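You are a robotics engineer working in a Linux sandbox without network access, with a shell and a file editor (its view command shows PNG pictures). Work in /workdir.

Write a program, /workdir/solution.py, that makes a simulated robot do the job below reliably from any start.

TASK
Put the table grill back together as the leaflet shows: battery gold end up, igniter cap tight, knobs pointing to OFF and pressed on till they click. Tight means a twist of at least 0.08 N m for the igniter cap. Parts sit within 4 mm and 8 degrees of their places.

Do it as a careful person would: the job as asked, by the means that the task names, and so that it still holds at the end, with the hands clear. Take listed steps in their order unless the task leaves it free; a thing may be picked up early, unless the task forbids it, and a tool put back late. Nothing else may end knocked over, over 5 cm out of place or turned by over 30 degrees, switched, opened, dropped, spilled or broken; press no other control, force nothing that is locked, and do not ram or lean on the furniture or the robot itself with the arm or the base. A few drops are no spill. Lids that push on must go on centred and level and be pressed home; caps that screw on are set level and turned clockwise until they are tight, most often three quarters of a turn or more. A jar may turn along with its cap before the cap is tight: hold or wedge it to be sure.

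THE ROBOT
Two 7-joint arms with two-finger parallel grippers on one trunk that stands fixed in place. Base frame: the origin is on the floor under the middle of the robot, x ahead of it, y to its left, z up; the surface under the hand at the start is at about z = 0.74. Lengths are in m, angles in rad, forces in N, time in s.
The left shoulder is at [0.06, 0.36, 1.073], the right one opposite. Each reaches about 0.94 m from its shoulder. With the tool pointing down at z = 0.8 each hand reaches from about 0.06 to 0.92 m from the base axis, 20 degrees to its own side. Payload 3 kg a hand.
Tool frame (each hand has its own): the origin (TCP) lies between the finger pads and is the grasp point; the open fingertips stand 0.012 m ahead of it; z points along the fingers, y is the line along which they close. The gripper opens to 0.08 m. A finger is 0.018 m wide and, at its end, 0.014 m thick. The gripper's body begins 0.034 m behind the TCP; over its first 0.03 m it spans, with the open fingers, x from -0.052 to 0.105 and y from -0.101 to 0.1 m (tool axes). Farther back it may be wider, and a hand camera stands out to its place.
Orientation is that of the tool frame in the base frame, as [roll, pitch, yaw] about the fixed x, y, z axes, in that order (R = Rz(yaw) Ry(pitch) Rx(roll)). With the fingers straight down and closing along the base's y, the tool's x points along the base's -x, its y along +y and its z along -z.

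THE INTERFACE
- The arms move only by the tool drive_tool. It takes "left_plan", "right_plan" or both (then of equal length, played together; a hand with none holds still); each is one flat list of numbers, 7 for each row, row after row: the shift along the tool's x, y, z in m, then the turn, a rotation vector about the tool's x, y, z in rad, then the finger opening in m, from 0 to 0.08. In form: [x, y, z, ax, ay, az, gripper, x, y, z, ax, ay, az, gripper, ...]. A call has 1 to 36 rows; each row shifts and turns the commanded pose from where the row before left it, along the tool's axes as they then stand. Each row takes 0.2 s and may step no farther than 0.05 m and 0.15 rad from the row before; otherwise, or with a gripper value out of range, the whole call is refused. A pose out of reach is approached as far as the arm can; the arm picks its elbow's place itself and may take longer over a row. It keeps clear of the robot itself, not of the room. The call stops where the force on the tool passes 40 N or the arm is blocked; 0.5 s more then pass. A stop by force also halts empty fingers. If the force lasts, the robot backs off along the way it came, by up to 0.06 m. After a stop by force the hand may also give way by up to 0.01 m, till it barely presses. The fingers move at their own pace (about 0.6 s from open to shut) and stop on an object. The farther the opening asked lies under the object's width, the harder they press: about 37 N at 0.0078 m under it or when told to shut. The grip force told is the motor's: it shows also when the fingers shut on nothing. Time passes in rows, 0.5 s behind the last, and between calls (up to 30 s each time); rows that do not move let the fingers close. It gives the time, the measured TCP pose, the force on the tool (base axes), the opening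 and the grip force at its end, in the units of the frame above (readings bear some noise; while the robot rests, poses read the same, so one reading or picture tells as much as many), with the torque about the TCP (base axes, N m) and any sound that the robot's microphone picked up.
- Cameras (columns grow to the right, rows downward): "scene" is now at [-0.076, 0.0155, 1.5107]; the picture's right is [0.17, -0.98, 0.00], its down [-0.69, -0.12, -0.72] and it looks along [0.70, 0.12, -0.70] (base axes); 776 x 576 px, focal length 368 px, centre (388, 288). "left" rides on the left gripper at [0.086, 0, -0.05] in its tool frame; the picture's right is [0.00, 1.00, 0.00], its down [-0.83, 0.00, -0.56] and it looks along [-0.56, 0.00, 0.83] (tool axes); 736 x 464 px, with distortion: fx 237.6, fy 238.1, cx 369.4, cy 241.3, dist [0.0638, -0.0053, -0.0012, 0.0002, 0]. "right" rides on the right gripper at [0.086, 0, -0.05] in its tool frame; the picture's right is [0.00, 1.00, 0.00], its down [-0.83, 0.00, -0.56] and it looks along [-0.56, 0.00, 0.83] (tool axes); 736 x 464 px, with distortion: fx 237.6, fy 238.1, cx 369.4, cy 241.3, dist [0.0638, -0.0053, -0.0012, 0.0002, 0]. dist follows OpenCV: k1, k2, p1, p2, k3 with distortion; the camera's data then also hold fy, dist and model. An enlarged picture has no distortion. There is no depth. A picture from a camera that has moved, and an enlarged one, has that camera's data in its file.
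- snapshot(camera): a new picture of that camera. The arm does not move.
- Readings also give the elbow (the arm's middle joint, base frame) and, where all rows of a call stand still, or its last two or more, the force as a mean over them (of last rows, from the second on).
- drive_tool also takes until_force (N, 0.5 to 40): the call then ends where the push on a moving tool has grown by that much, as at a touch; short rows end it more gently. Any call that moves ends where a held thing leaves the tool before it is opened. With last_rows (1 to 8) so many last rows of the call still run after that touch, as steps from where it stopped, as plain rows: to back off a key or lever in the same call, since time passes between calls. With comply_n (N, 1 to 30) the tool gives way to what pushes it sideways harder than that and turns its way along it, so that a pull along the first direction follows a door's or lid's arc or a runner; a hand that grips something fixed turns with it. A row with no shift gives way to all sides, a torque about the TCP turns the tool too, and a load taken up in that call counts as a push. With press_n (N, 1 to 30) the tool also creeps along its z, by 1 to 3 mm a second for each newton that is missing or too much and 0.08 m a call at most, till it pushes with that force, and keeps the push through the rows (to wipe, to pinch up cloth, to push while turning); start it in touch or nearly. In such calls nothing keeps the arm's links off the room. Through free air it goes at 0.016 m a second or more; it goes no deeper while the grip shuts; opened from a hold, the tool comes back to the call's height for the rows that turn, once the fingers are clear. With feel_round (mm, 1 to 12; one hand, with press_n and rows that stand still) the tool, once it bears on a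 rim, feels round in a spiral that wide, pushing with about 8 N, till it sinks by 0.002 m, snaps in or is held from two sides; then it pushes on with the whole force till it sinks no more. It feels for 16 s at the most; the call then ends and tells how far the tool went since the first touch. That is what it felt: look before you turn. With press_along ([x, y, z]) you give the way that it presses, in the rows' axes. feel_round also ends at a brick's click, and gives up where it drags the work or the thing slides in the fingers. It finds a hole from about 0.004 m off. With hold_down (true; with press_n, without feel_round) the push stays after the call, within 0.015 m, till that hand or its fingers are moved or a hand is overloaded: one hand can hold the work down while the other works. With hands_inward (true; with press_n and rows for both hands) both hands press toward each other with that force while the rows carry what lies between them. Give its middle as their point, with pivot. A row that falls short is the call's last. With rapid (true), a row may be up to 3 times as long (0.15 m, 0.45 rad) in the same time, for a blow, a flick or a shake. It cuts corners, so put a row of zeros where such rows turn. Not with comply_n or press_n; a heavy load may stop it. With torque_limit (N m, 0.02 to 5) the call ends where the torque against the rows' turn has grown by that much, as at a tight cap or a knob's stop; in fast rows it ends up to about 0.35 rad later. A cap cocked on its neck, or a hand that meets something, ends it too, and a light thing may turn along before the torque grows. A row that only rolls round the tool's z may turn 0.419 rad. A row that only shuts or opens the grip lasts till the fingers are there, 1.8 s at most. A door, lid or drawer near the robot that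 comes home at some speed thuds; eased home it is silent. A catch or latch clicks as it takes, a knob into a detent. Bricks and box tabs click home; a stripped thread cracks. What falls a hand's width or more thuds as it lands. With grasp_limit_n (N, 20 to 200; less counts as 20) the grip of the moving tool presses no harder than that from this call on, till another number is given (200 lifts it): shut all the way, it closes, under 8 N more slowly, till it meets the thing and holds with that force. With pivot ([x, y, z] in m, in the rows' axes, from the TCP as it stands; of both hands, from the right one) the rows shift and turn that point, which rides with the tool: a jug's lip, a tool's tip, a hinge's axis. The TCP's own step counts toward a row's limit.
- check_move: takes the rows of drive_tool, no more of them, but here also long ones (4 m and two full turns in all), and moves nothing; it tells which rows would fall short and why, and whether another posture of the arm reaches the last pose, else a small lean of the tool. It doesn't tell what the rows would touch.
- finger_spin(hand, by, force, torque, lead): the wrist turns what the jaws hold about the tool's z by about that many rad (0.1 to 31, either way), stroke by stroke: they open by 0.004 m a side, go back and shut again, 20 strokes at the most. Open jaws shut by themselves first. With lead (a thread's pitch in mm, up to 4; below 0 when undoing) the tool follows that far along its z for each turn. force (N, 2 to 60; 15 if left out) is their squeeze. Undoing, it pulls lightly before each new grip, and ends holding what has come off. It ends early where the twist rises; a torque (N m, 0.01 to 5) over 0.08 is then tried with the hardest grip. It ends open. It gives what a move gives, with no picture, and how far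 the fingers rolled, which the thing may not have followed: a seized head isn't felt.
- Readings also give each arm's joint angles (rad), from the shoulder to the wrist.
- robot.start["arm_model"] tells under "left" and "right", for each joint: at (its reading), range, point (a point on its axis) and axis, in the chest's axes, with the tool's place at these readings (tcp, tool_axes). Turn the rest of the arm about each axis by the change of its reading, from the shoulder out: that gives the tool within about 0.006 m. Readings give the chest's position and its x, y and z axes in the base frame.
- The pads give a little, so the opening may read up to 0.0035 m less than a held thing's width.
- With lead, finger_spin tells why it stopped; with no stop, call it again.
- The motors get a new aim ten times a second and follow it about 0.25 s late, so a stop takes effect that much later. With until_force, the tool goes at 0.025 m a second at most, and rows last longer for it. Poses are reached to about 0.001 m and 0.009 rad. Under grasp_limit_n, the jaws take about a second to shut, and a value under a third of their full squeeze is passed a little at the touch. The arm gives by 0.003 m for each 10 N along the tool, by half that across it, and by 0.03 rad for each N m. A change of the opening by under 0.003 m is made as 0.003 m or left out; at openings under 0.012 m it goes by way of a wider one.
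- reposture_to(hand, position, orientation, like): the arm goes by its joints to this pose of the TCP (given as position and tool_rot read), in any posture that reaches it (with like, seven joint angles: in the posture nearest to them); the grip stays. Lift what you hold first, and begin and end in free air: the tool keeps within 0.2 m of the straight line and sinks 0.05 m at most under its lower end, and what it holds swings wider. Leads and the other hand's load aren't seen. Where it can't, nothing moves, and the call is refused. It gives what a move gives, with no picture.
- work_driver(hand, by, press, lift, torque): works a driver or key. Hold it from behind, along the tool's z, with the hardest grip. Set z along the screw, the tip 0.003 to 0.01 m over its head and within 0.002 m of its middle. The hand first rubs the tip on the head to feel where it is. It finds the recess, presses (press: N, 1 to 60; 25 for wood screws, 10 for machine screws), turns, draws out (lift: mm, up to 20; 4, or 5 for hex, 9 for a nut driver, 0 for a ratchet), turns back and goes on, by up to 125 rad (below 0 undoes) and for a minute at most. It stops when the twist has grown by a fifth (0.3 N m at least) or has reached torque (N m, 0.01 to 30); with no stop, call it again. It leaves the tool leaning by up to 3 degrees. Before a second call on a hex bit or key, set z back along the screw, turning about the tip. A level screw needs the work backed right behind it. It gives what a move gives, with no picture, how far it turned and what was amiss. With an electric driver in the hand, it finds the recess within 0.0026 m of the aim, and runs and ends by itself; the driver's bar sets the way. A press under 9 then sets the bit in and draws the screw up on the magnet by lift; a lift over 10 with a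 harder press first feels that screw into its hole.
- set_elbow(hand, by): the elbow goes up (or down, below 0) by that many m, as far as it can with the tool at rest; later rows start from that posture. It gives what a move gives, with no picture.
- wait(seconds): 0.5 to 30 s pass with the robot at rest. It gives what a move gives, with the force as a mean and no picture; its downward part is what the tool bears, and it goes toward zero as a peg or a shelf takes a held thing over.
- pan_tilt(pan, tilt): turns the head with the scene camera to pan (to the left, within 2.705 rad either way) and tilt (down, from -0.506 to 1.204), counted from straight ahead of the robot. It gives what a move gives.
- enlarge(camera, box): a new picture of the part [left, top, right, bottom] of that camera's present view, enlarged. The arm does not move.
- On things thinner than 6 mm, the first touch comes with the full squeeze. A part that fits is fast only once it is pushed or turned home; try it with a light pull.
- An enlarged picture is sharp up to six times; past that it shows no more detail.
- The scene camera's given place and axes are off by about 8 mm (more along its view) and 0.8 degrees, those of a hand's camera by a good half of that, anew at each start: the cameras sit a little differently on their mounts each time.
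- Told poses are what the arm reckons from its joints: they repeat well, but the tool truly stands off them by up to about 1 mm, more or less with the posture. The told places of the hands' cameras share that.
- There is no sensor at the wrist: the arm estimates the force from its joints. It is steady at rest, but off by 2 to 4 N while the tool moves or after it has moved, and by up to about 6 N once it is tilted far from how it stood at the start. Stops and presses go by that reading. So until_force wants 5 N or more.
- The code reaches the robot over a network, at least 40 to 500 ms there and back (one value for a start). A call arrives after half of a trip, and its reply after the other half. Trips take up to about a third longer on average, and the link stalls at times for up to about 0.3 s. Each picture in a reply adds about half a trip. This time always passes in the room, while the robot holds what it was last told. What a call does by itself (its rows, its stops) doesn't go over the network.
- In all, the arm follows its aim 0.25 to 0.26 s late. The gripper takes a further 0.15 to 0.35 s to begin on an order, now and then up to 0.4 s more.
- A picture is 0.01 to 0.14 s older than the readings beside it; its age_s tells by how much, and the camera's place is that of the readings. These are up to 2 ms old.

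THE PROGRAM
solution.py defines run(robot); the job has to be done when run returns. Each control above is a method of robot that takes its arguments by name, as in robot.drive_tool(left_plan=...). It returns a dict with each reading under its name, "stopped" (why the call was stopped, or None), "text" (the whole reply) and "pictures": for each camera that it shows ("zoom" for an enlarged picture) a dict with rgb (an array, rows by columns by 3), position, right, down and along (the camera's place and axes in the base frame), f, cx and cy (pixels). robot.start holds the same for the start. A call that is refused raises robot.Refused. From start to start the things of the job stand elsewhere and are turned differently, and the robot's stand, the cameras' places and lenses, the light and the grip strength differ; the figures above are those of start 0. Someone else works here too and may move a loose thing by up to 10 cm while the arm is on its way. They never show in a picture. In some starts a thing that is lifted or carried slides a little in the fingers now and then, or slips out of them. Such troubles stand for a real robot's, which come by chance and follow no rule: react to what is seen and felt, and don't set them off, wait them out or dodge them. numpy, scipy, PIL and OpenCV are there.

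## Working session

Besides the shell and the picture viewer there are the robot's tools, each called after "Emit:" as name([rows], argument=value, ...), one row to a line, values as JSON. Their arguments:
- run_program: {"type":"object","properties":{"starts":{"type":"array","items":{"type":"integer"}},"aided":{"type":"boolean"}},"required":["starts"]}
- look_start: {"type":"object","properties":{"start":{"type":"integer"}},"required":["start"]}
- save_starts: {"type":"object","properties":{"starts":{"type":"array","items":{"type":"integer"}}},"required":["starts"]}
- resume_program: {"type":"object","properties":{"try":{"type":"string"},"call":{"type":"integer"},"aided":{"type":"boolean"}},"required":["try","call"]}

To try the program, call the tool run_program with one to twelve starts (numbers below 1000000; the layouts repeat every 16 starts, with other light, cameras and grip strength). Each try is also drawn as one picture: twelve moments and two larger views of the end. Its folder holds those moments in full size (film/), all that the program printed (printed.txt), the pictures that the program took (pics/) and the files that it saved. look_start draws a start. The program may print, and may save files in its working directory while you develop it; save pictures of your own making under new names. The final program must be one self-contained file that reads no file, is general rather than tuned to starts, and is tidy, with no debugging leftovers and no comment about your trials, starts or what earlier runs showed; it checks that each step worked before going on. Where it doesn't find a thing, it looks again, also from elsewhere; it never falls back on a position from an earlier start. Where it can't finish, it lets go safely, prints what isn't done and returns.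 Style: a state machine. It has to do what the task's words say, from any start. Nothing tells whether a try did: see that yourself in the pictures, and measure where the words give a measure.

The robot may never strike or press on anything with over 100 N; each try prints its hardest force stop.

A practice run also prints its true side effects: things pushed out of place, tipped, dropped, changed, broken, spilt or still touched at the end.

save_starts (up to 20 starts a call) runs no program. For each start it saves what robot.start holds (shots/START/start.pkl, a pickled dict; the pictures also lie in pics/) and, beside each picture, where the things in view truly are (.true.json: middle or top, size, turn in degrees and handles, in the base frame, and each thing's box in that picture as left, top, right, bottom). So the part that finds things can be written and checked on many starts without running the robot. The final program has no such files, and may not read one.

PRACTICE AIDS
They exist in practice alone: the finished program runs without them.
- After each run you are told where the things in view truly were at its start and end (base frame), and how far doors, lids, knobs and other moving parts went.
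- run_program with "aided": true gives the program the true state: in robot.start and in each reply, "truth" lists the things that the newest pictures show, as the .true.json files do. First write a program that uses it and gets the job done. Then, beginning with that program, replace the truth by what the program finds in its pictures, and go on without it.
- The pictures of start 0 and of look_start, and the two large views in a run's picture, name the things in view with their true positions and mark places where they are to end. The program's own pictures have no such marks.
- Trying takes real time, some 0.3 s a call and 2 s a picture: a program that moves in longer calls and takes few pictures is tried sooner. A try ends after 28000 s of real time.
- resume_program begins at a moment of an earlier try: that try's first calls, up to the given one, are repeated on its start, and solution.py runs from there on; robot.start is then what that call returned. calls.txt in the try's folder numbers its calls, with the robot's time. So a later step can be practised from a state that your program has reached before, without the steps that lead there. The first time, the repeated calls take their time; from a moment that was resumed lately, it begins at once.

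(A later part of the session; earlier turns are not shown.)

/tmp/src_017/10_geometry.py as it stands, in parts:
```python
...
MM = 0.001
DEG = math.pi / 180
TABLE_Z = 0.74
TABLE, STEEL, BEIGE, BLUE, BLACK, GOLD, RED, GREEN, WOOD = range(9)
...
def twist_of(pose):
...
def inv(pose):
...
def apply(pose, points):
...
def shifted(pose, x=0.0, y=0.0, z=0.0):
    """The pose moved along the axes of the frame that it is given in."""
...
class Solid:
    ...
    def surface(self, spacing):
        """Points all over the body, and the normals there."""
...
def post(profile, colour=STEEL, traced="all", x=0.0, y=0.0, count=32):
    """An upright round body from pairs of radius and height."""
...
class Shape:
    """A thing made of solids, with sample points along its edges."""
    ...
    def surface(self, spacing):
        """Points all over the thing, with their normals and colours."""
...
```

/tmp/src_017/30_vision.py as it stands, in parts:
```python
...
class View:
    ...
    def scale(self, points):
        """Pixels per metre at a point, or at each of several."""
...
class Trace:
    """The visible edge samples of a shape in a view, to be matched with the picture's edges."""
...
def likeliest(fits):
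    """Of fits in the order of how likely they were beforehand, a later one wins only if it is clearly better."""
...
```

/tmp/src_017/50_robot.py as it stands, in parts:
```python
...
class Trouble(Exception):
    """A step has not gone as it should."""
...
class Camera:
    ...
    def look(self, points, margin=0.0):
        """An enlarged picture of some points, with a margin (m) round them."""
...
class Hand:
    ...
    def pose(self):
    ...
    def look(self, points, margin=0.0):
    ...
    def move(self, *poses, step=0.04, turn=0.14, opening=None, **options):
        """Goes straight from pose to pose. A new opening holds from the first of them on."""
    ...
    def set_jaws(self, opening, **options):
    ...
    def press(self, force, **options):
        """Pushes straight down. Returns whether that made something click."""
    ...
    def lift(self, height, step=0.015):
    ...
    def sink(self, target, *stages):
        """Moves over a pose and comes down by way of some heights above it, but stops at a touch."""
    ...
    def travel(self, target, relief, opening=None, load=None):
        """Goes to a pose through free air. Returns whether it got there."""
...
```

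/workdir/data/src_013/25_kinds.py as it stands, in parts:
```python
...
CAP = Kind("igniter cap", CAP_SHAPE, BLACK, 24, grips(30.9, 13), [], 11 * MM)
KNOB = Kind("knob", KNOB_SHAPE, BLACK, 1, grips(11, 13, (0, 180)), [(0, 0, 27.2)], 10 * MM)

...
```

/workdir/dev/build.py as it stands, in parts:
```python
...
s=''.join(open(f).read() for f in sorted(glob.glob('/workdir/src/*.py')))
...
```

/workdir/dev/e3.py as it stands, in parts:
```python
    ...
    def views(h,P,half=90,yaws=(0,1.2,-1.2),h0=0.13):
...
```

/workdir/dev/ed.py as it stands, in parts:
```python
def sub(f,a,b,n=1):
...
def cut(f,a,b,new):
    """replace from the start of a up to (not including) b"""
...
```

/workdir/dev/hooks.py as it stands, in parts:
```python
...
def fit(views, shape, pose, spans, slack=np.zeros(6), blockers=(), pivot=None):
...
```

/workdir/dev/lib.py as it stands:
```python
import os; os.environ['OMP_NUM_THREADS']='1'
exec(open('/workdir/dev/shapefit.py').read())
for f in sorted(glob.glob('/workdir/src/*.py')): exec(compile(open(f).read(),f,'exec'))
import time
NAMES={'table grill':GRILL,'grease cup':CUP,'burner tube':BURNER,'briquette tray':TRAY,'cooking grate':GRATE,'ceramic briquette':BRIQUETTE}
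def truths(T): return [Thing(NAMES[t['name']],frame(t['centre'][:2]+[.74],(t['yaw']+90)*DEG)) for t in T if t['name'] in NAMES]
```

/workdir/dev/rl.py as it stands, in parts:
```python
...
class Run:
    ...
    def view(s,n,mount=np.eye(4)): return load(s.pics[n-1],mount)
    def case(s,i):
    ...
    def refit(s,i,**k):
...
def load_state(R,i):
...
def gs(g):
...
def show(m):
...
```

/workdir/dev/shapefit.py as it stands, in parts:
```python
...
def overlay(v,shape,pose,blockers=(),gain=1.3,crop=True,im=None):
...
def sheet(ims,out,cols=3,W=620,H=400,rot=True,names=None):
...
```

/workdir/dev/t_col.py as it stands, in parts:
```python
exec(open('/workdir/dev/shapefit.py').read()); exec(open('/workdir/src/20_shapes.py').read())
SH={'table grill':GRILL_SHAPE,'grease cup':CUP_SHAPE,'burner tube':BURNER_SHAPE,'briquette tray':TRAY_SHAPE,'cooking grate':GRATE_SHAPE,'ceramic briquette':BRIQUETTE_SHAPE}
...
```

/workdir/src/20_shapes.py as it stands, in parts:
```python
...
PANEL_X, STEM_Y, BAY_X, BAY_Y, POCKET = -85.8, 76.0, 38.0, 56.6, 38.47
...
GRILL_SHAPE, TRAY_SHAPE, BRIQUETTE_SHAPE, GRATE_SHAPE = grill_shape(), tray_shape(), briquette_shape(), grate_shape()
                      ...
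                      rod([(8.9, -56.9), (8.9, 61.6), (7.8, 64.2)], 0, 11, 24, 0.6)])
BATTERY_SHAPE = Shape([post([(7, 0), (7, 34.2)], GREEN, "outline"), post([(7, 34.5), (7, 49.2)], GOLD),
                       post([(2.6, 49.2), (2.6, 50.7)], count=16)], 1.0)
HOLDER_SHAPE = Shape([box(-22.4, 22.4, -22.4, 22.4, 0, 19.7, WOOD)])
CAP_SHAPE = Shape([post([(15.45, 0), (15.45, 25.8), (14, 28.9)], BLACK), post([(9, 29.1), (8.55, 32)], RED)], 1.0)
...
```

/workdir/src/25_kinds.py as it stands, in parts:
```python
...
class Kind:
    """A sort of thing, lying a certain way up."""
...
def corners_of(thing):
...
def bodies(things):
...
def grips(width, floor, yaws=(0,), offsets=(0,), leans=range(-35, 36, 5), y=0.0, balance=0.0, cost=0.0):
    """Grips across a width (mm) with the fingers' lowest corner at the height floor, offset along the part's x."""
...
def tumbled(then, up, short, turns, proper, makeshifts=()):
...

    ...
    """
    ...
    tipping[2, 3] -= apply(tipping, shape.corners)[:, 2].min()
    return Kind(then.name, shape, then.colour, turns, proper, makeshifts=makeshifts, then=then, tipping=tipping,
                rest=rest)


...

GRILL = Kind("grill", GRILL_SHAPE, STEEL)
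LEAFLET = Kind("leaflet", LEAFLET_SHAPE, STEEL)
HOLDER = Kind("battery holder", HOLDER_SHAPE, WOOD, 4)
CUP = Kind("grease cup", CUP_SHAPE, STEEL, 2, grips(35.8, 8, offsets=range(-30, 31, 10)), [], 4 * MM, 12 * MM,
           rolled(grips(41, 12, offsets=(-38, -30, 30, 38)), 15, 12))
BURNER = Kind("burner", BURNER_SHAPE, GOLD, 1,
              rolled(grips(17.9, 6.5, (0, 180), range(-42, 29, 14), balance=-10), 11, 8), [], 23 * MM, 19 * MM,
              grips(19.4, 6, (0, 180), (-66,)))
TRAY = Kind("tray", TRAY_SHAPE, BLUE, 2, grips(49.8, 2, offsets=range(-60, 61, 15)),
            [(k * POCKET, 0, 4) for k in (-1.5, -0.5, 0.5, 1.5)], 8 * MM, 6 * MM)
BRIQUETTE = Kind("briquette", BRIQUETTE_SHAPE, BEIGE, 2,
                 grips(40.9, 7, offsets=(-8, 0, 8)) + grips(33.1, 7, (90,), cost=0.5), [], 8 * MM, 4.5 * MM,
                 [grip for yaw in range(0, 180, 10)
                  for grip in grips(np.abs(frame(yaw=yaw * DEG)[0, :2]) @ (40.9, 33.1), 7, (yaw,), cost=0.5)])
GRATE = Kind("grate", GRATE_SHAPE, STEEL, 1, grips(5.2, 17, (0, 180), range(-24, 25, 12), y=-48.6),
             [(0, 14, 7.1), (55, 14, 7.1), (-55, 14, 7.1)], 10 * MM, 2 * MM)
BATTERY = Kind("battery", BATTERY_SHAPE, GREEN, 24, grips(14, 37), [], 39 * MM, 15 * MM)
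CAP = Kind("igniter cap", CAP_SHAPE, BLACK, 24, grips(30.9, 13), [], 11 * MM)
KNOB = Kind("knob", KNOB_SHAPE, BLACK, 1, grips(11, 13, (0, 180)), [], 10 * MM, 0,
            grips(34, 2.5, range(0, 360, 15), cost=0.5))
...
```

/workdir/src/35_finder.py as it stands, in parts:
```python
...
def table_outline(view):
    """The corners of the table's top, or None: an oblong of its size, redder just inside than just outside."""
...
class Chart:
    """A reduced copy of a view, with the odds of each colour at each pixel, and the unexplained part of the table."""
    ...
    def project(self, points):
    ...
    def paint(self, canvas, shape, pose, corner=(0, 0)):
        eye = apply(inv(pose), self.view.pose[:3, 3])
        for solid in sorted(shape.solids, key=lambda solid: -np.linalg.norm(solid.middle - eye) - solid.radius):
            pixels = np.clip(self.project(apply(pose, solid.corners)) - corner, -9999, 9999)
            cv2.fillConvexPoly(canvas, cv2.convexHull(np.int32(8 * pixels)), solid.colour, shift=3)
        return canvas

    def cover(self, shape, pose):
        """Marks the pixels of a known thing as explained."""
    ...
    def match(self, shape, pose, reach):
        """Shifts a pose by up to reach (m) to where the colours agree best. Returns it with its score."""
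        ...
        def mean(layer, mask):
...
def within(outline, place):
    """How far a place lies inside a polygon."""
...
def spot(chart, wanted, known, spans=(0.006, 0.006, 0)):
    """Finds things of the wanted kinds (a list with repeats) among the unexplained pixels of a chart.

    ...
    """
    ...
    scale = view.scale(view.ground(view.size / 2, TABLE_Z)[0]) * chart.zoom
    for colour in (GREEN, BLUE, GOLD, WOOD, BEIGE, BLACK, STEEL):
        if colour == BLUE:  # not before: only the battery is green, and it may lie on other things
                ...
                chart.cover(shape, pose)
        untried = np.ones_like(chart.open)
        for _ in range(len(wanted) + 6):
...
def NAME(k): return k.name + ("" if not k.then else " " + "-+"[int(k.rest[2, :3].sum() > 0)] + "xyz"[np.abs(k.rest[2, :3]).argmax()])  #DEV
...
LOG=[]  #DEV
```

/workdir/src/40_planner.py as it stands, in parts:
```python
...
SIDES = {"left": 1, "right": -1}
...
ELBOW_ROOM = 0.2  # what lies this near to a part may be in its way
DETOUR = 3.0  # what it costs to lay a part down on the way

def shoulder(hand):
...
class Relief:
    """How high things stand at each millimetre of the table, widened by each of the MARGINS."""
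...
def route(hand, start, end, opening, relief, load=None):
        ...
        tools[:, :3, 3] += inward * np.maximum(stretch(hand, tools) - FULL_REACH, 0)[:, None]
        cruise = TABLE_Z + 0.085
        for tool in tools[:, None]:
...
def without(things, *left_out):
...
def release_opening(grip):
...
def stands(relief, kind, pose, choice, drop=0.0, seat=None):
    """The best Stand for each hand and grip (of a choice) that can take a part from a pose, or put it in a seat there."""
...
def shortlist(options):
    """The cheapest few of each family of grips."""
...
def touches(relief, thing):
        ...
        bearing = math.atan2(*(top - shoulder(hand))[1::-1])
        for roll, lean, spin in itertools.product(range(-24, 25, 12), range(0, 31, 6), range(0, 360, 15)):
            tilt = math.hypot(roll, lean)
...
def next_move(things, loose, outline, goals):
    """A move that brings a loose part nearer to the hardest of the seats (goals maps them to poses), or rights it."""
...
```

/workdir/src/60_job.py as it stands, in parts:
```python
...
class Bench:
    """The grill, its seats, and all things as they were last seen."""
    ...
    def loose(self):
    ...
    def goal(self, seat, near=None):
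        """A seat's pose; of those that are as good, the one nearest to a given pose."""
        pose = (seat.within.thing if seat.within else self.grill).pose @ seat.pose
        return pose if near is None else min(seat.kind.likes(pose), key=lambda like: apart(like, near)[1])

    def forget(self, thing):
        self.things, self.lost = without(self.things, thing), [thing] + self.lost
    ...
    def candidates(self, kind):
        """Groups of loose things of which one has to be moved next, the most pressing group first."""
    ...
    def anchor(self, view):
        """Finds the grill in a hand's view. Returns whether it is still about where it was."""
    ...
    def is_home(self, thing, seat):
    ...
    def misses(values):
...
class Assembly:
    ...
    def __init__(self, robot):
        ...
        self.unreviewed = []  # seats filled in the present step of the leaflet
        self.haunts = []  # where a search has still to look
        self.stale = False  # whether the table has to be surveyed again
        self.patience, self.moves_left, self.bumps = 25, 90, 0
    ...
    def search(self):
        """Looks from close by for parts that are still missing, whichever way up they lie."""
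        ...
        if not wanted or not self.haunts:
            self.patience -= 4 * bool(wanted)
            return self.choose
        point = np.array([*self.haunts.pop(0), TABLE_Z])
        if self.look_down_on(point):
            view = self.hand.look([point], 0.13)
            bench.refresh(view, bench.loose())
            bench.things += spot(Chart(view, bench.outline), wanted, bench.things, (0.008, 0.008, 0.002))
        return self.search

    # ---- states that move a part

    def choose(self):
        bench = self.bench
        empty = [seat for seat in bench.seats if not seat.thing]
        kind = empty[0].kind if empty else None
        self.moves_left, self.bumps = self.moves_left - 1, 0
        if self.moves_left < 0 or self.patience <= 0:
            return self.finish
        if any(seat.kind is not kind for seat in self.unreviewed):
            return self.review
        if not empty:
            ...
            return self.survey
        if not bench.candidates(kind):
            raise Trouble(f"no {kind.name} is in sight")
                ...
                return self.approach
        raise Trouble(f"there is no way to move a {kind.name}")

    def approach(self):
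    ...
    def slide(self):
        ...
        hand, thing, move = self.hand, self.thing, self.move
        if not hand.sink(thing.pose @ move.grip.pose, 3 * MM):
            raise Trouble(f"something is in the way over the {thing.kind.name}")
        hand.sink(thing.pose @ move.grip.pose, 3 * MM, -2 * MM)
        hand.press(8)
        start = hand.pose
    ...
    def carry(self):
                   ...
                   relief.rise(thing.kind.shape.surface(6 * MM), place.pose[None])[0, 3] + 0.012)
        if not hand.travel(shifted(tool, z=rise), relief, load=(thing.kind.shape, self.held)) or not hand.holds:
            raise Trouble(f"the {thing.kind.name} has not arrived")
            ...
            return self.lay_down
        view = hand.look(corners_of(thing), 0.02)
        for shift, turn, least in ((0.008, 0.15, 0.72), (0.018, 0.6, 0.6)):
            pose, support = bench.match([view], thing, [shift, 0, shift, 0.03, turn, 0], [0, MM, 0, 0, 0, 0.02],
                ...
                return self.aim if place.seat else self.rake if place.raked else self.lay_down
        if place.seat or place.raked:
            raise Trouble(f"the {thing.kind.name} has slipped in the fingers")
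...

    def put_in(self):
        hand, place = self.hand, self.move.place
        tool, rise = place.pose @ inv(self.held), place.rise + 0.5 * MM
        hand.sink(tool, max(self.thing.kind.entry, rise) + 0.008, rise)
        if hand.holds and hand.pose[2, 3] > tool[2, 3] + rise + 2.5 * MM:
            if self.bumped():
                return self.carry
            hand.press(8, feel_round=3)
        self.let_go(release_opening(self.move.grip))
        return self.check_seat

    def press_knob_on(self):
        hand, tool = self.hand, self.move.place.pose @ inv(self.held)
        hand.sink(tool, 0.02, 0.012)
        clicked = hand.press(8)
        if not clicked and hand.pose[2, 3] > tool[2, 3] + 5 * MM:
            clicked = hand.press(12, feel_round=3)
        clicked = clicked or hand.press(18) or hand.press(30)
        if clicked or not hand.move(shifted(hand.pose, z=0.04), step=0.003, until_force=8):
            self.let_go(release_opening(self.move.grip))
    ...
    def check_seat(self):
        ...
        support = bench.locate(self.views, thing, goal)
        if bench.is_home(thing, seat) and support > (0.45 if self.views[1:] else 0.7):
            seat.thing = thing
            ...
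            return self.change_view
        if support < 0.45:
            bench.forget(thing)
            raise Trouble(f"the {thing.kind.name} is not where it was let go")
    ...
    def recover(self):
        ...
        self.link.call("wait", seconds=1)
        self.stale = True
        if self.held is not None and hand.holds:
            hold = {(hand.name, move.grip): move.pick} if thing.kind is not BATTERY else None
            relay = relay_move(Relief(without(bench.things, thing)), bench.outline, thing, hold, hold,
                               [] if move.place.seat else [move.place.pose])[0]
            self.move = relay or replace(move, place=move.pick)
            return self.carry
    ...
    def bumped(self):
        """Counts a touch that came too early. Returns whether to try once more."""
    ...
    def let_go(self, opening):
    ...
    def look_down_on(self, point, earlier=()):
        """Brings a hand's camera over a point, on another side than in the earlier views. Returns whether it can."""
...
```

View /workdir/pics/t.png

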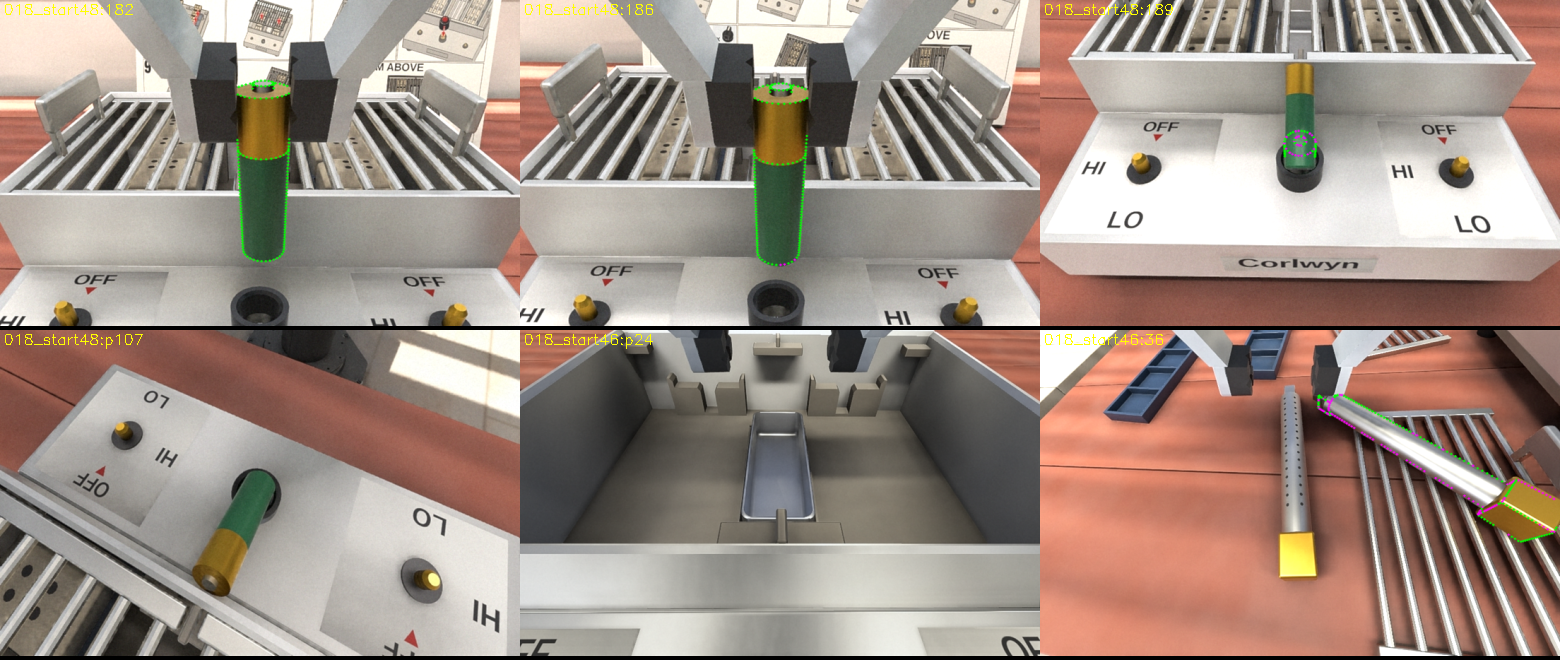

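```bash
cd /workdir; cat > /tmp/a.py <<'E'
import glob,re,collections,numpy as np
S=collections.defaultdict(list); B=[]
for d in sorted(glob.glob('runs/01[348]_*')):
    L=open(d+'/log.txt').read()
    for blk in re.split(r'\nCHOOSE',L)[1:]:
        m=re.search(r'MOVE (\D+?) ([lr]) w\d+ l(\S+)',blk)
        if not m or 'CHECK_SEAT' not in blk: continue
        last=re.split(r'\n(?:REVIEW|FINISH|SURVEY|RECOVER)',blk.split('CHECK_SEAT')[-1])[0]; s=[float(x) for x in re.findall(m[1]+r' s=(\S+)',last)]
        if s: S[m[1]].append(max(s))
        if m[1]=='battery':
            f=re.search(r'CARRY.*?battery s=(\S+) mm \[(.*?)\] deg \[(.*?)\]',blk,re.S); p=re.search(r'PUT_IN.*?\n.*?\n.*?\n.*?F \[(.*?)\].*?\n +err \[(.*?)\]',blk)
            q=lambda s:','.join(f'{float(x):g}' for x in s.split())
            B.append(f"{d[-2:]}{m[2]}{m[3]} {q(f[2])} P{f[3].split()[1]} F{q(p[1])} e{q(p[2])} n{blk.count('PUT_IN')}")
for k,v in S.items(): print(k,len(v),np.sort(v)[:7],np.median(v))
print(' | '.join(B))
E
python3 /tmp/a.py; cat > /tmp/b.py <<'E'
exec(open('/workdir/dev/rl.py').read())
R=Run('018_start46'); i=[k for k,s in enumerate(R.states) if s['call']==113][0]; T,o=load_state(R,i); st=R.states[i]; t=[x for x in T if x.kind is BURNER and x.pose[2,3]<.75][0]
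v=R.view(st['pic']+2,st['mounts']['left']); v.hand=1; print(st['pic']+2)
f=spot(Chart(v,o),[BURNER],without(T,t),(.008,.008,.002)); print(LOG)
c=Chart(v,o); [c.cover(*b) for b in bodies(without(T,t))]
sheet([v.rgb[...,::-1],np.uint8(255*np.dstack([c.open,c.odds[GOLD],c.odds[GOLD]]))],'pics/t.png',2,600,380)
E
python3 /tmp/b.py
```

```text
grease cup 26 [0.75 0.77 0.81 0.81 0.83 0.85 0.85] 0.89
burner 44 [0.53 0.64 0.65 0.67 0.68 0.68 0.7 ] 0.76
tray 42 [0.81 0.84 0.84 0.86 0.87 0.87 0.88] 0.93
briquette 162 [0.71 0.71 0.72 0.73 0.75 0.75 0.77] 0.88
grate 39 [0.6  0.62 0.69 0.71 0.74 0.75 0.75] 0.81
battery 17 [0.48 0.93 0.94 0.96 0.97 0.97 0.97] 0.99
igniter cap 16 [0.88 0.88 0.89 0.89 0.89 0.9  0.91] 0.91
knob 33 [0.78 0.78 0.82 0.83 0.84 0.86 0.86] 0.91
17r15 -0.3,-0.3,0.7 P-0.9 F-0.2,-0.3,2.4 e0.3,0.2,1.2 n1 | 18r-0 -0.5,0.1,1.3 P-1.4 F-1.7,-0.2,-1.9 e-0.2,0.4,0.9 n1 | 22r10 -0.6,-0.3,0.5 P-0.8 F-2,-0.2,0.4 e0.4,-0.1,0.1 n1 | 24r5 -2.3,0.1,1.4 P-1.8 F-0.6,2.7,-2.4 e-0,0.6,-0.3 n1 | 25r10 -1,0,0.7 P-0.9 F0.1,-0.1,0.6 e-0,0.9,35.4 n2 | 26r15 -0.6,0,-0.8 P-0.8 F-1.1,2.8,5.2 e-0,0,1.2 n1 | 28r10 -0.6,0.3,0.8 P-1.3 F1.8,0.2,0.2 e0.1,0.3,0.3 n1 | 30r15 -0.5,-0.9,0.6 P-1.2 F2.6,0.8,1.4 e-1,0.3,1.3 n1 | 31r5 -0.8,0.3,0.8 P-1.3 F2.2,-1.7,-1.9 e0.3,-0.1,0.3 n1 | 40r5 -1.1,0.5,0.3 P-1.1 F-1.3,-0.2,-1 e0.8,0.2,-0.4 n1 | 41r10 -0.6,-0.4,0.4 P-0.8 F-2,-0.8,4.4 e1.1,-0.2,0.6 n1 | 43r-0 -0.7,0,-0.1 P-0.7 F1.1,1.2,-0.7 e-0.2,0.2,-0 n1 | 45r5 -0.8,-0.5,0.1 P-1.3 F2.3,1.2,1.5 e-0,-0.2,0.7 n1 | 47r5 -2,-0.3,1.3 P-1.1 F-1.9,-1.1,1.4 e0.8,0.4,-1 n1 | 48r15 -0.9,-0.5,0.3 P-1.2 F1.8,2.8,2.5 e0.8,-0.9,2.7 n3 | 49r15 -0.4,-0.3,0.3 P-0.9 F2.5,0.6,4.8 e0.3,0.2,1.5 n1 | 51r5 -0.7,-0.6,0.2 P-1.1 F2.7,-1.6,4.4 e-0,0,1.8 n1
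39
[]
```

View /workdir/pics/t.png

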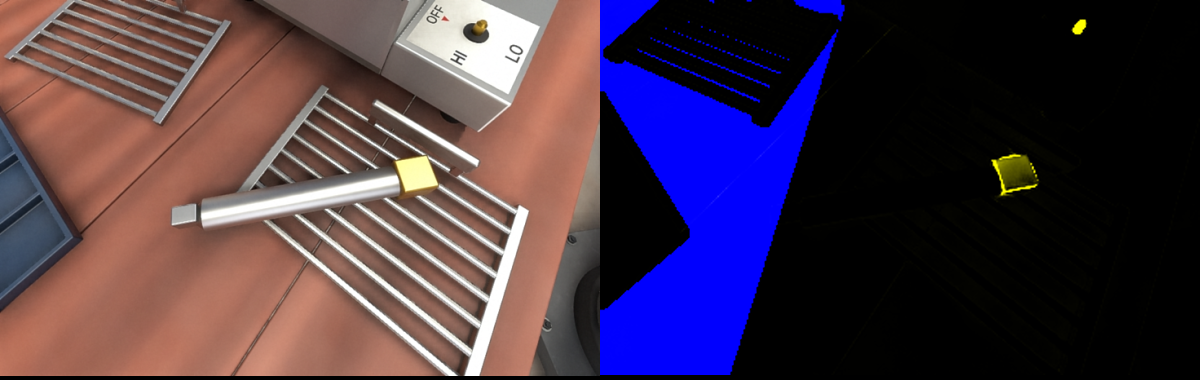

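```bash
cd /workdir; cat > /tmp/a.py <<'E'
import glob,re,collections,numpy as np
np.set_printoptions(precision=2,suppress=True,linewidth=200)
S=collections.defaultdict(list)
for d in sorted(glob.glob('runs/01[48]_*')):
    L=open(d+'/log.txt').read()
    for blk in re.split(r'\nCHOOSE',L)[1:]:
        m=re.search(r'MOVE (\D+?) ([lr]) w\d+ l(\S+)',blk)
        if not m: continue
        for st in ('APPROACH','CARRY','CHECK_SEAT'):
            f=re.search(st+r' after.*?'+re.escape(m[1])+r' s=(\S+) mm \[(.*?)\] deg \[(.*?)\]',blk,re.S)
            if f and float(f[1])>.7: S[m[1],st].append([float(x) for x in (f[2]+' '+f[3]).split()])
for k,v in sorted(S.items()):
    v=np.array(v); print(k,len(v),np.median(v,0),1.48*np.median(abs(v-np.median(v,0)),0))
E
python3 /tmp/a.py; cat > /tmp/b.py <<'E'
exec(open('/workdir/dev/rl.py').read())
R=Run('018_start48'); ims=[]
for i in (182,):
    v,sh,f,bl=R.case(i); im=overlay(v[0],sh,f['pose'],bl,gain=1.5); ims.append(im)
for i in (183,4):
    v,sh,f,bl=R.case(i); p=v[0].project(apply(f['pose'],[PANEL_X*MM,0,.07])).astype(int); r=int(v[0].scale(apply(f['pose'],[PANEL_X*MM,0,.07]))*.02); im=np.uint8(255*(v[0].rgb[...,::-1]/255)**.45); ims.append(im[max(p[1]-r,0):p[1]+r,max(p[0]-r,0):p[0]+r])
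sheet(ims,'pics/t.png',3,480,560)
E
python3 /tmp/b.py
```

```text
('battery', 'APPROACH') 18 [ 0.65 -0.05 -0.25  0.    0.    0.  ] [1.18 0.37 0.37 0.   0.   0.  ]
('battery', 'CARRY') 17 [-0.7 -0.3  0.5  0.  -1.1  0. ] [0.3  0.44 0.44 0.59 0.3  0.15]
('battery', 'CHECK_SEAT') 16 [-0.35  0.15 -0.1   0.   -0.1   0.  ] [0.37 0.37 0.15 0.07 0.15 0.  ]
('briquette', 'APPROACH') 254 [ 0.1 -0.3 -0.3  0.   0.   0.1] [1.04 0.89 0.59 0.   0.   0.3 ]
('briquette', 'CARRY') 240 [-0.2  -0.1   0.1   0.    0.15  0.  ] [0.59 0.3  0.74 0.15 0.37 0.15]
('briquette', 'CHECK_SEAT') 160 [ 0.   0.   0.1  0.  -0.3  0. ] [0.59 0.44 0.3  0.07 0.3  0.3 ]
('burner', 'APPROACH') 67 [-0.5  0.  -0.3  0.   0.   0.1] [1.78 1.04 0.89 0.   0.   0.15]
('burner', 'CARRY') 45 [ 0.2  0.1 -0.3  0.   0.1  0.1] [0.59 0.3  0.74 0.3  0.3  0.15]
('burner', 'CHECK_SEAT') 32 [-0.2   0.25 -0.2   0.    0.1   0.05] [0.3  0.59 0.3  0.   0.15 0.37]
('grate', 'APPROACH') 79 [ 0.1  0.4 -0.4  0.   0.   0.1] [0.74 0.74 0.59 0.   0.   0.15]
('grate', 'CARRY') 50 [-0.1  -0.1  -0.15  0.    0.1  -0.1 ] [0.52 0.44 0.67 0.3  0.15 0.3 ]
('grate', 'CHECK_SEAT') 37 [ 0.1 -0.2 -0.4  0.1  0.2 -0.1] [0.44 0.3  0.44 0.15 0.15 0.15]
('grease cup', 'APPROACH') 51 [ 0.2 -0.1  0.1  0.   0.   0.1] [0.74 0.59 0.44 0.   0.   0.15]
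('grease cup', 'CARRY') 42 [-0.05  0.    0.15  0.    0.2   0.  ] [0.52 0.15 0.81 0.15 0.3  0.3 ]
('grease cup', 'CHECK_SEAT') 24 [ 0.1   0.2  -0.2   0.    0.05  0.1 ] [0.44 0.59 0.15 0.   0.22 0.22]
('igniter cap', 'APPROACH') 46 [-0.2 -0.5 -0.6  0.   0.   0. ] [0.3  0.15 0.15 0.   0.   0.  ]
('igniter cap', 'CARRY') 46 [ 0.   -0.1   0.05 -0.1   0.    0.  ] [0.44 0.37 0.67 0.15 0.15 0.  ]
('igniter cap', 'CHECK_SEAT') 16 [ 0.3   0.35 -0.1   0.   -0.1   0.  ] [0.15 0.07 0.15 0.   0.07 0.  ]
('knob', 'APPROACH') 34 [-0.2  -0.2  -0.45  0.    0.    0.05] [0.59 0.59 0.67 0.   0.   0.37]
('knob', 'CARRY') 34 [-0.1  0.   0.4  0.   0.   0. ] [0.59 0.37 0.52 0.15 0.3  0.15]
('knob', 'CHECK_SEAT') 33 [ 0.4  0.1 -0.2  0.  -0.1 -0.1] [0.3  0.3  0.3  0.15 0.15 0.3 ]
('tray', 'APPROACH') 45 [-0.4  0.2 -0.6  0.   0.   0.1] [0.89 1.04 0.74 0.   0.   0.15]
('tray', 'CARRY') 43 [-0.5  0.   0.3  0.   0.1  0. ] [0.44 0.3  0.74 0.15 0.15 0.3 ]
('tray', 'CHECK_SEAT') 42 [-0.4  0.1 -0.1  0.   0.1  0. ] [0.3  0.37 0.22 0.   0.15 0.15]
```

View /workdir/pics/t.png

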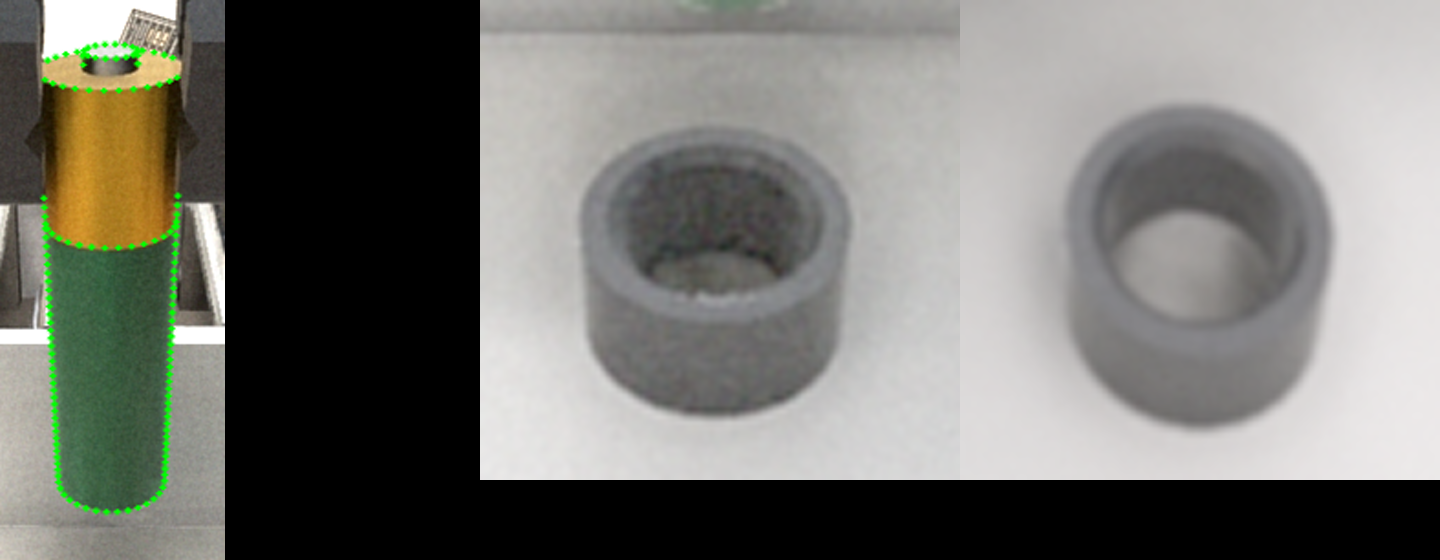

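```bash
cd /workdir; cat > /tmp/b.py <<'E'
exec(open('/workdir/dev/rl.py').read())
C=[]
for d in sorted(glob.glob('runs/01[48]_*')):
    if not os.path.exists(d+'/dev.pkl'): continue
    R=Run(d[5:]); I=[i for i,f in enumerate(R.fits) if f['shape']=='battery' and f['pivot'] is not None]
    if I:
        J=[i for i,f in enumerate(R.fits) if f['shape']=='battery' and f['spans'][2]>.002 and i<I[0]]
        C.append((R.case(I[0]),R.case(J[-1])))
def mk(rg=7,ro=7,z0=0,zb=34.5,zt=49.2,ch=0): return Shape([post([(rg,z0),(rg,zb-.3)],GREEN,"outline"),post([(ro,zb),(ro,zt)],GOLD),post([(2.6,zt),(2.6,zt+1.5)],count=16)],1.0)
np.set_printoptions(precision=2)
for k in [{},dict(rg=6.9),dict(rg=6.9,ro=6.95),dict(rg=6.85,ro=6.95,z0=.5),dict(z0=.5),dict(rg=6.9,ro=6.9,z0=.7),dict(rg=6.8,ro=6.9,z0=1)]:
    sh=mk(**k); o=[]
    for c,a in C:
        v,_,f,bl=c; p,s=fit(v,sh,f['guess'],f['spans'],f['slack'],bl,f['pivot']); t=twist_of(inv(f['pivot'])@p@inv(f['guess'])@f['pivot'])
        tr=Trace(v[0],sh,p,bl); tr.match(p,.0005); r=np.sqrt(np.mean(np.minimum(abs(tr.misses(p)),3e-4)**2))*1e5
        v,_,f,bl=a; q,s2=fit(v,sh,f['guess'],f['spans'],f['slack'],bl,f['pivot'])
        o.append([*t[:3]*1e3,t[4]/DEG,s,r,*(q-f['pose'])[[0,2],3]*1e3,s2])
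    print(k,np.median(o,0))
E
python3 /tmp/b.py
```

```text
{} [-0.69 -0.3   0.49 -1.11  0.97 15.24  0.   -0.    0.95]
{'rg': 6.9} [-0.5  -0.28  0.34 -1.02  0.97 14.2  -0.03  0.04  0.95]
{'rg': 6.9, 'ro': 6.95} [-0.45 -0.28  0.34 -1.08  0.98 14.34 -0.09  0.16  0.95]
{'rg': 6.85, 'ro': 6.95, 'z0': 0.5} [-0.2  -0.26  0.25 -0.66  0.97 13.48 -0.12  0.2   0.95]
{'z0': 0.5} [-0.45 -0.32  0.36 -0.75  0.96 15.13 -0.   -0.    0.95]
{'rg': 6.9, 'ro': 6.9, 'z0': 0.7} [-0.18 -0.27  0.23 -0.62  0.99 13.76 -0.16  0.25  0.95]
{'rg': 6.8, 'ro': 6.9, 'z0': 1} [ 0.07 -0.22  0.09 -0.4   0.99 12.76 -0.21  0.33  0.95]
```

```bash
cd /workdir; cat > /tmp/e.py <<'E'
exec(open('/workdir/dev/ed.py').read())
J='/workdir/src/60_job.py'; F='/workdir/src/35_finder.py'; P='/workdir/src/40_planner.py'; K='/workdir/src/25_kinds.py'; S='/workdir/src/20_shapes.py'
cut(S,'BATTERY_SHAPE =','HOLDER_SHAPE =','''BATTERY_SHAPE = Shape([post([(5.3, 0), (6.8, 1.5), (6.8, 34.2)], GREEN, "outline"),
                       post([(6.9, 34.5), (6.9, 49.2)], GOLD), post([(2.6, 49.2), (2.6, 50.7)], count=16)], 1.0)
''')
# masks
sub(F,'''            pixels = np.clip(self.project(apply(pose, solid.corners)) - corner, -9999, 9999)
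            cv2.fillConvexPoly(canvas, cv2.convexHull(np.int32(8 * pixels)), solid.colour, shift=3)
''','''            points = solid.corners if ahead(solid.corners).all() else solid.surface(8 * MM)[0]
            pixels = np.clip(self.project(apply(pose, points[ahead(points)])) - corner, -9999, 9999)
            if len(pixels):
                cv2.fillConvexPoly(canvas, cv2.convexHull(np.int32(8 * pixels)), solid.colour, shift=3)
''')
sub(F,'''        eye = apply(inv(pose), self.view.pose[:3, 3])
        for solid''','''        def ahead(points):
            return (points - eye) @ along > 0.01

        along, eye = (inv(pose) @ self.view.pose)[:3, 2:].T
        for solid''')
cut(F,'    for colour in (GREEN, BLUE','        untried =','''    for colour in (GREEN, GOLD, BLUE, WOOD, BEIGE, BLACK, STEEL):
        beds = {GOLD: (GRATE, TRAY), BLUE: (GRATE,)}.get(colour, ())  # a part that has fallen on these still stands out
        for shape, pose in bodies(thing for thing in known if thing.kind not in beds) + view.blockers:
            if colour != GREEN:
                chart.cover(shape, pose)
''')
# slides
sub(K,'''grips(35.8, 8, offsets=range(-30, 31, 10)), [], 4 * MM, 12 * MM,
           rolled''','''grips(35.8, 8, offsets=range(-30, 31, 10)), [(0, 0, 1)],
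           4 * MM, 12 * MM, rolled''')
sub(K,'''11, 8), [], 23 * MM, 19 * MM,
              grips(19.4''','''11, 8), [(-10, 0, 20)],
              23 * MM, 19 * MM, grips(19.4''')
sub(K,'''cost=0.5), [], 8 * MM, 4.5 * MM,
''','''cost=0.5), [(0, 0, 23.5)],
                 8 * MM, 4.5 * MM,
''')
sub(K,'grips(11, 13, (0, 180)), [], 10','grips(11, 13, (0, 180)), [(0, 0, 27.2)], 10')
sub(K,'''    return Kind(then.name, shape, then.colour, turns, proper, makeshifts=makeshifts, then=then, tipping=tipping,
                rest=rest)''','''    tops = [(0, 0, shape.high[2] / MM)] if shape.high[2] < 0.05 else []
    return Kind(then.name, shape, then.colour, turns, proper, tops, 0, 0, makeshifts, then, tipping, rest)''')
sub(K,'GRILL = Kind("grill", GRILL_SHAPE, STEEL)','GRILL = Kind("grill", GRILL_SHAPE, STEEL, makeshifts=grips(22, 62, offsets=(PANEL_X,)))')
sub(P,'range(-24, 25, 12), range(0, 31, 6)','range(-36, 37, 12), range(0, 37, 6)')
sub(P,'cruise = TABLE_Z + 0.085','cruise = OVER_GRILL + 0.02')
sub(P,'DETOUR = 3.0','OVER_GRILL = TABLE_Z + 0.105  # clear of it, wherever someone may have pushed it\nFARTHEST = 0.885  # from a shoulder to a seat, on the level\nDETOUR = 3.0')
sub(J,'''        if not hand.sink(thing.pose @ move.grip.pose, 3 * MM):
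            raise Trouble(f"something is in the way over the {thing.kind.name}")
        hand.sink(thing.pose @ move.grip.pose, 3 * MM, -2 * MM)
''','''        tool = thing.pose @ move.grip.pose
        hand.sink(tool, 0.025 if thing.kind is CUP else 3 * MM, -2 * MM)
        if hand.pose[2, 3] > tool[2, 3] + 0.025:
            raise Trouble(f"something is in the way over the {thing.kind.name}")
''')
# carry
sub(J,'''        if not hand.travel(shifted(tool, z=rise)''','''        if place.seat:
            rise = max(rise, OVER_GRILL - place.pose[2, 3])
        if not hand.travel(shifted(tool, z=rise)''')
cut(J,'        view = hand.look(corners_of(thing), 0.02)\n        for shift','        if place.seat or place.raked:','''        view, fits = hand.look(corners_of(thing), 0.03), []
        for shift, turn in ((0.008, 0.15), (0.018, 0.6), (0.05, 0.1)):
            if not fits or likeliest(fits)[1] < 0.8:
                fits.append(bench.match([view], thing, [shift, 0, min(shift, 0.02), 0.03, turn, 0],
                                        [0, MM, 0, 0, 0, 0.02], hand.pose))
        pose, support = likeliest(fits)
        if support > 0.65:
            thing.pose, self.held = pose, inv(hand.pose) @ pose
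            return self.aim if place.seat else self.rake if place.raked else self.lay_down
''')
cut(J,'    def put_in(self):','    def press_knob_on','''    def put_in(self):
        """Lowers the part until it is in its seat, or so deep in its guides that it will drop in."""
        hand, place, entry = self.hand, self.move.place, self.thing.kind.entry
        tool, rise = place.pose @ inv(self.held), place.rise + 0.5 * MM
        deep_enough = tool[2, 3] + max(rise + 2.5 * MM, entry - 18 * MM)
        hand.sink(tool, max(entry, rise) + 0.008, rise)
        if hand.holds and hand.pose[2, 3] > deep_enough:
            if self.bumps == 0 and self.bumped():
                return self.carry
            hand.press(8, feel_round=3)
        if hand.holds and hand.pose[2, 3] > deep_enough:
            if self.bumped():
                return self.carry
            if self.thing.kind is BATTERY:
                raise Trouble("the battery does not go in")
        self.let_go(release_opening(self.move.grip))
        return self.check_seat

''')
sub(J,'''        if bench.is_home(thing, seat) and support > (0.45 if self.views[1:] else 0.7):''','''        faint = thing.kind in (CUP, BURNER, GRATE) and len(self.views) > 1  # steel on steel
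        if bench.is_home(thing, seat) and support > (0.45 if faint else 0.7 - 0.03 * len(self.views)):''')
sub(J,'''        if support < 0.45:
            bench.forget(thing)''','''        if support < (0.45 if faint else 0.6):
            bench.forget(thing)''')
# grill
sub(J,'''        pose = (seat.within.thing if seat.within else self.grill).pose @ seat.pose
''','''        base = seat.within.thing if seat.within else self.grill
        pose = (base.pose if base else self.goal(seat.within)) @ seat.pose
''')
sub(J,'''    def forget(self''','''    def out_of_reach(self):
        """By how much the farthest empty seat lies too far from both shoulders."""
        return max(min(math.dist(self.goal(seat)[:2, 3], shoulder(hand)[:2]) for hand in SIDES)
                   for seat in self.seats if not seat.thing) - FARTHEST

    def forget(self''')
sub(J,'''        if not bench.candidates(kind):''','''        if bench.out_of_reach() > 0:
            return self.pull_grill
        if not bench.candidates(kind):''')
sub(J,'''        raise Trouble(f"there is no way to move a {kind.name}")
''','''        self.patience -= 4
        raise Trouble(f"there is no way to move the {loose[0].kind.name}")

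    def pull_grill(self):
        """Draws the grill by the neck of its igniter just far enough for the hands to get at all its seats."""
        bench, grill = self.bench, self.bench.grill
        picks = stands(Relief(bench.things), GRILL, grill.pose, GRILL.makeshifts)
        if not picks:
            raise Trouble("the grill is out of reach")
        name, grip = shortlist(picks)[0]
        hand = self.hand = self.hands[name]
        self.go(hand, shifted(grill.pose @ grip.pose, z=0.065), grip.opening)
        if not bench.anchor(hand.look(corners_of(grill))) or not hand.sink(grill.pose @ grip.pose, 0.02, 0):
            raise Trouble("the grill is no longer where it was")
        hand.set_jaws(0, grasp_limit_n=200)
        hand.move(shifted(hand.pose, *-(1.1 * bench.out_of_reach() + 0.008) * grill.pose[:3, 0]), step=4 * MM)
        hand.set_jaws(grip.opening)
        hand.lift(0.08)
        return self.survey
''')
sub(J,'''        if self.look_down_on(point):
            view = self.hand.look([point], 0.13)
''','''        if self.look_down_on(point, self.searches[-2:]):
            view = self.hand.look([point], 0.15)
            self.searches.append(view)
''')
sub(J,'''        self.haunts = []  # where a search has still to look
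''','''        self.haunts, self.searches = [], []  # where a search has still to look, and its views so far
''')
sub(J,'''        self.stale = True
        if self.held is not None and hand.holds:
''','''        self.stale = True
        if move:
            move.grip.cost += 0.3  # so that the next attempt differs
        if self.held is not None and hand.holds:
            hand.lift(0.06)
''')
E
python3 /tmp/e.py; python3 dev/build.py; cat > /tmp/b.py <<'E'
exec(open('/workdir/dev/rl.py').read())
R=Run('018_start46'); i=[k for k,s in enumerate(R.states) if s['call']==113][0]; T,o=load_state(R,i); st=R.states[i]; t=[x for x in T if x.kind is BURNER and x.pose[2,3]<.75][0]
o=table_outline(R.view(12,st['mounts']['scene'])); LOG.clear()
for n in (26,39):
    v=R.view(n,st['mounts']['left']); v.hand=1; f=spot(Chart(v,o),[BURNER],without(T,t),(.008,.008,.002)); print(len(f),LOG); LOG.clear()
T=without(T,t)+f; print(show(next_move(T,f,o,{})))
R=Run('018_start50')
for sp in ([.05,0,.02,.03,.1,0],): print(R.refit(82,spans=sp)[1])
T,o=load_state(R,-1); t=[x for x in T if x.kind.part is BURNER and x.pose[2,3]<.75]; b=Bench(); b.grill=T[0]; t0=time.time()
print(NAME(t[0].kind),(inv(T[0].pose)@t[0].pose)[:3,3],show(next_move(T,t,o,{s:b.goal(s) for s in b.seats[1:2]})),time.time()-t0)
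R=Run('018_start44'); T,o=load_state(R,2); b=Bench(); b.grill=T[0]; print(b.out_of_reach()); pk=stands(Relief(T),GRILL,T[0].pose,GRILL.makeshifts); print([(h,gs(g),pk[h,g].cost) for h,g in shortlist(pk)][:2])
for d in sorted(glob.glob('runs/01[34]_*')):
    b.grill=load_state(Run(d[5:]),0)[0][0]; print(round(b.out_of_reach()*1e3),end=' ')
E
python3 /tmp/b.py
```

```text
2125 lines
1 [('burner -z', 0.84, 1.26, 0.82, [0.65, 0.423, 0.74, 0], '-z:1.26/0.82 +y:1.05/0.64 -y:1.05/0.75')]
1 [('burner -z', 0.37, 1.15, 0.75, [0.648, 0.426, 0.74, 0], '-z:1.15/0.75 -z:1.02/0.76 +y:0.95/0.58')]
None
0.64
burner +y [-0.073  0.13  -0.   ] burner +y l h87 l-12 x0 o0 c1.2 (0.735,0.202 h77 c1.1)->(0.714,0.321 h77 c1.0) RELAY 2.839742422103882
-0.04606203596424918
[('left', 'h-0 l-0 x-86 o34 c3.6', np.float64(1.045250553420141)), ('left', 'h-0 l-15 x-85 o34 c3.9', np.float64(1.0452401386424426))]
-64 -83 -77 -35 -47 -11 -19 -58 -70 -5 -53 -113 -83 -20 -61 -70 -4 -53 -112 -77 -47 -12 -94 -72 
```

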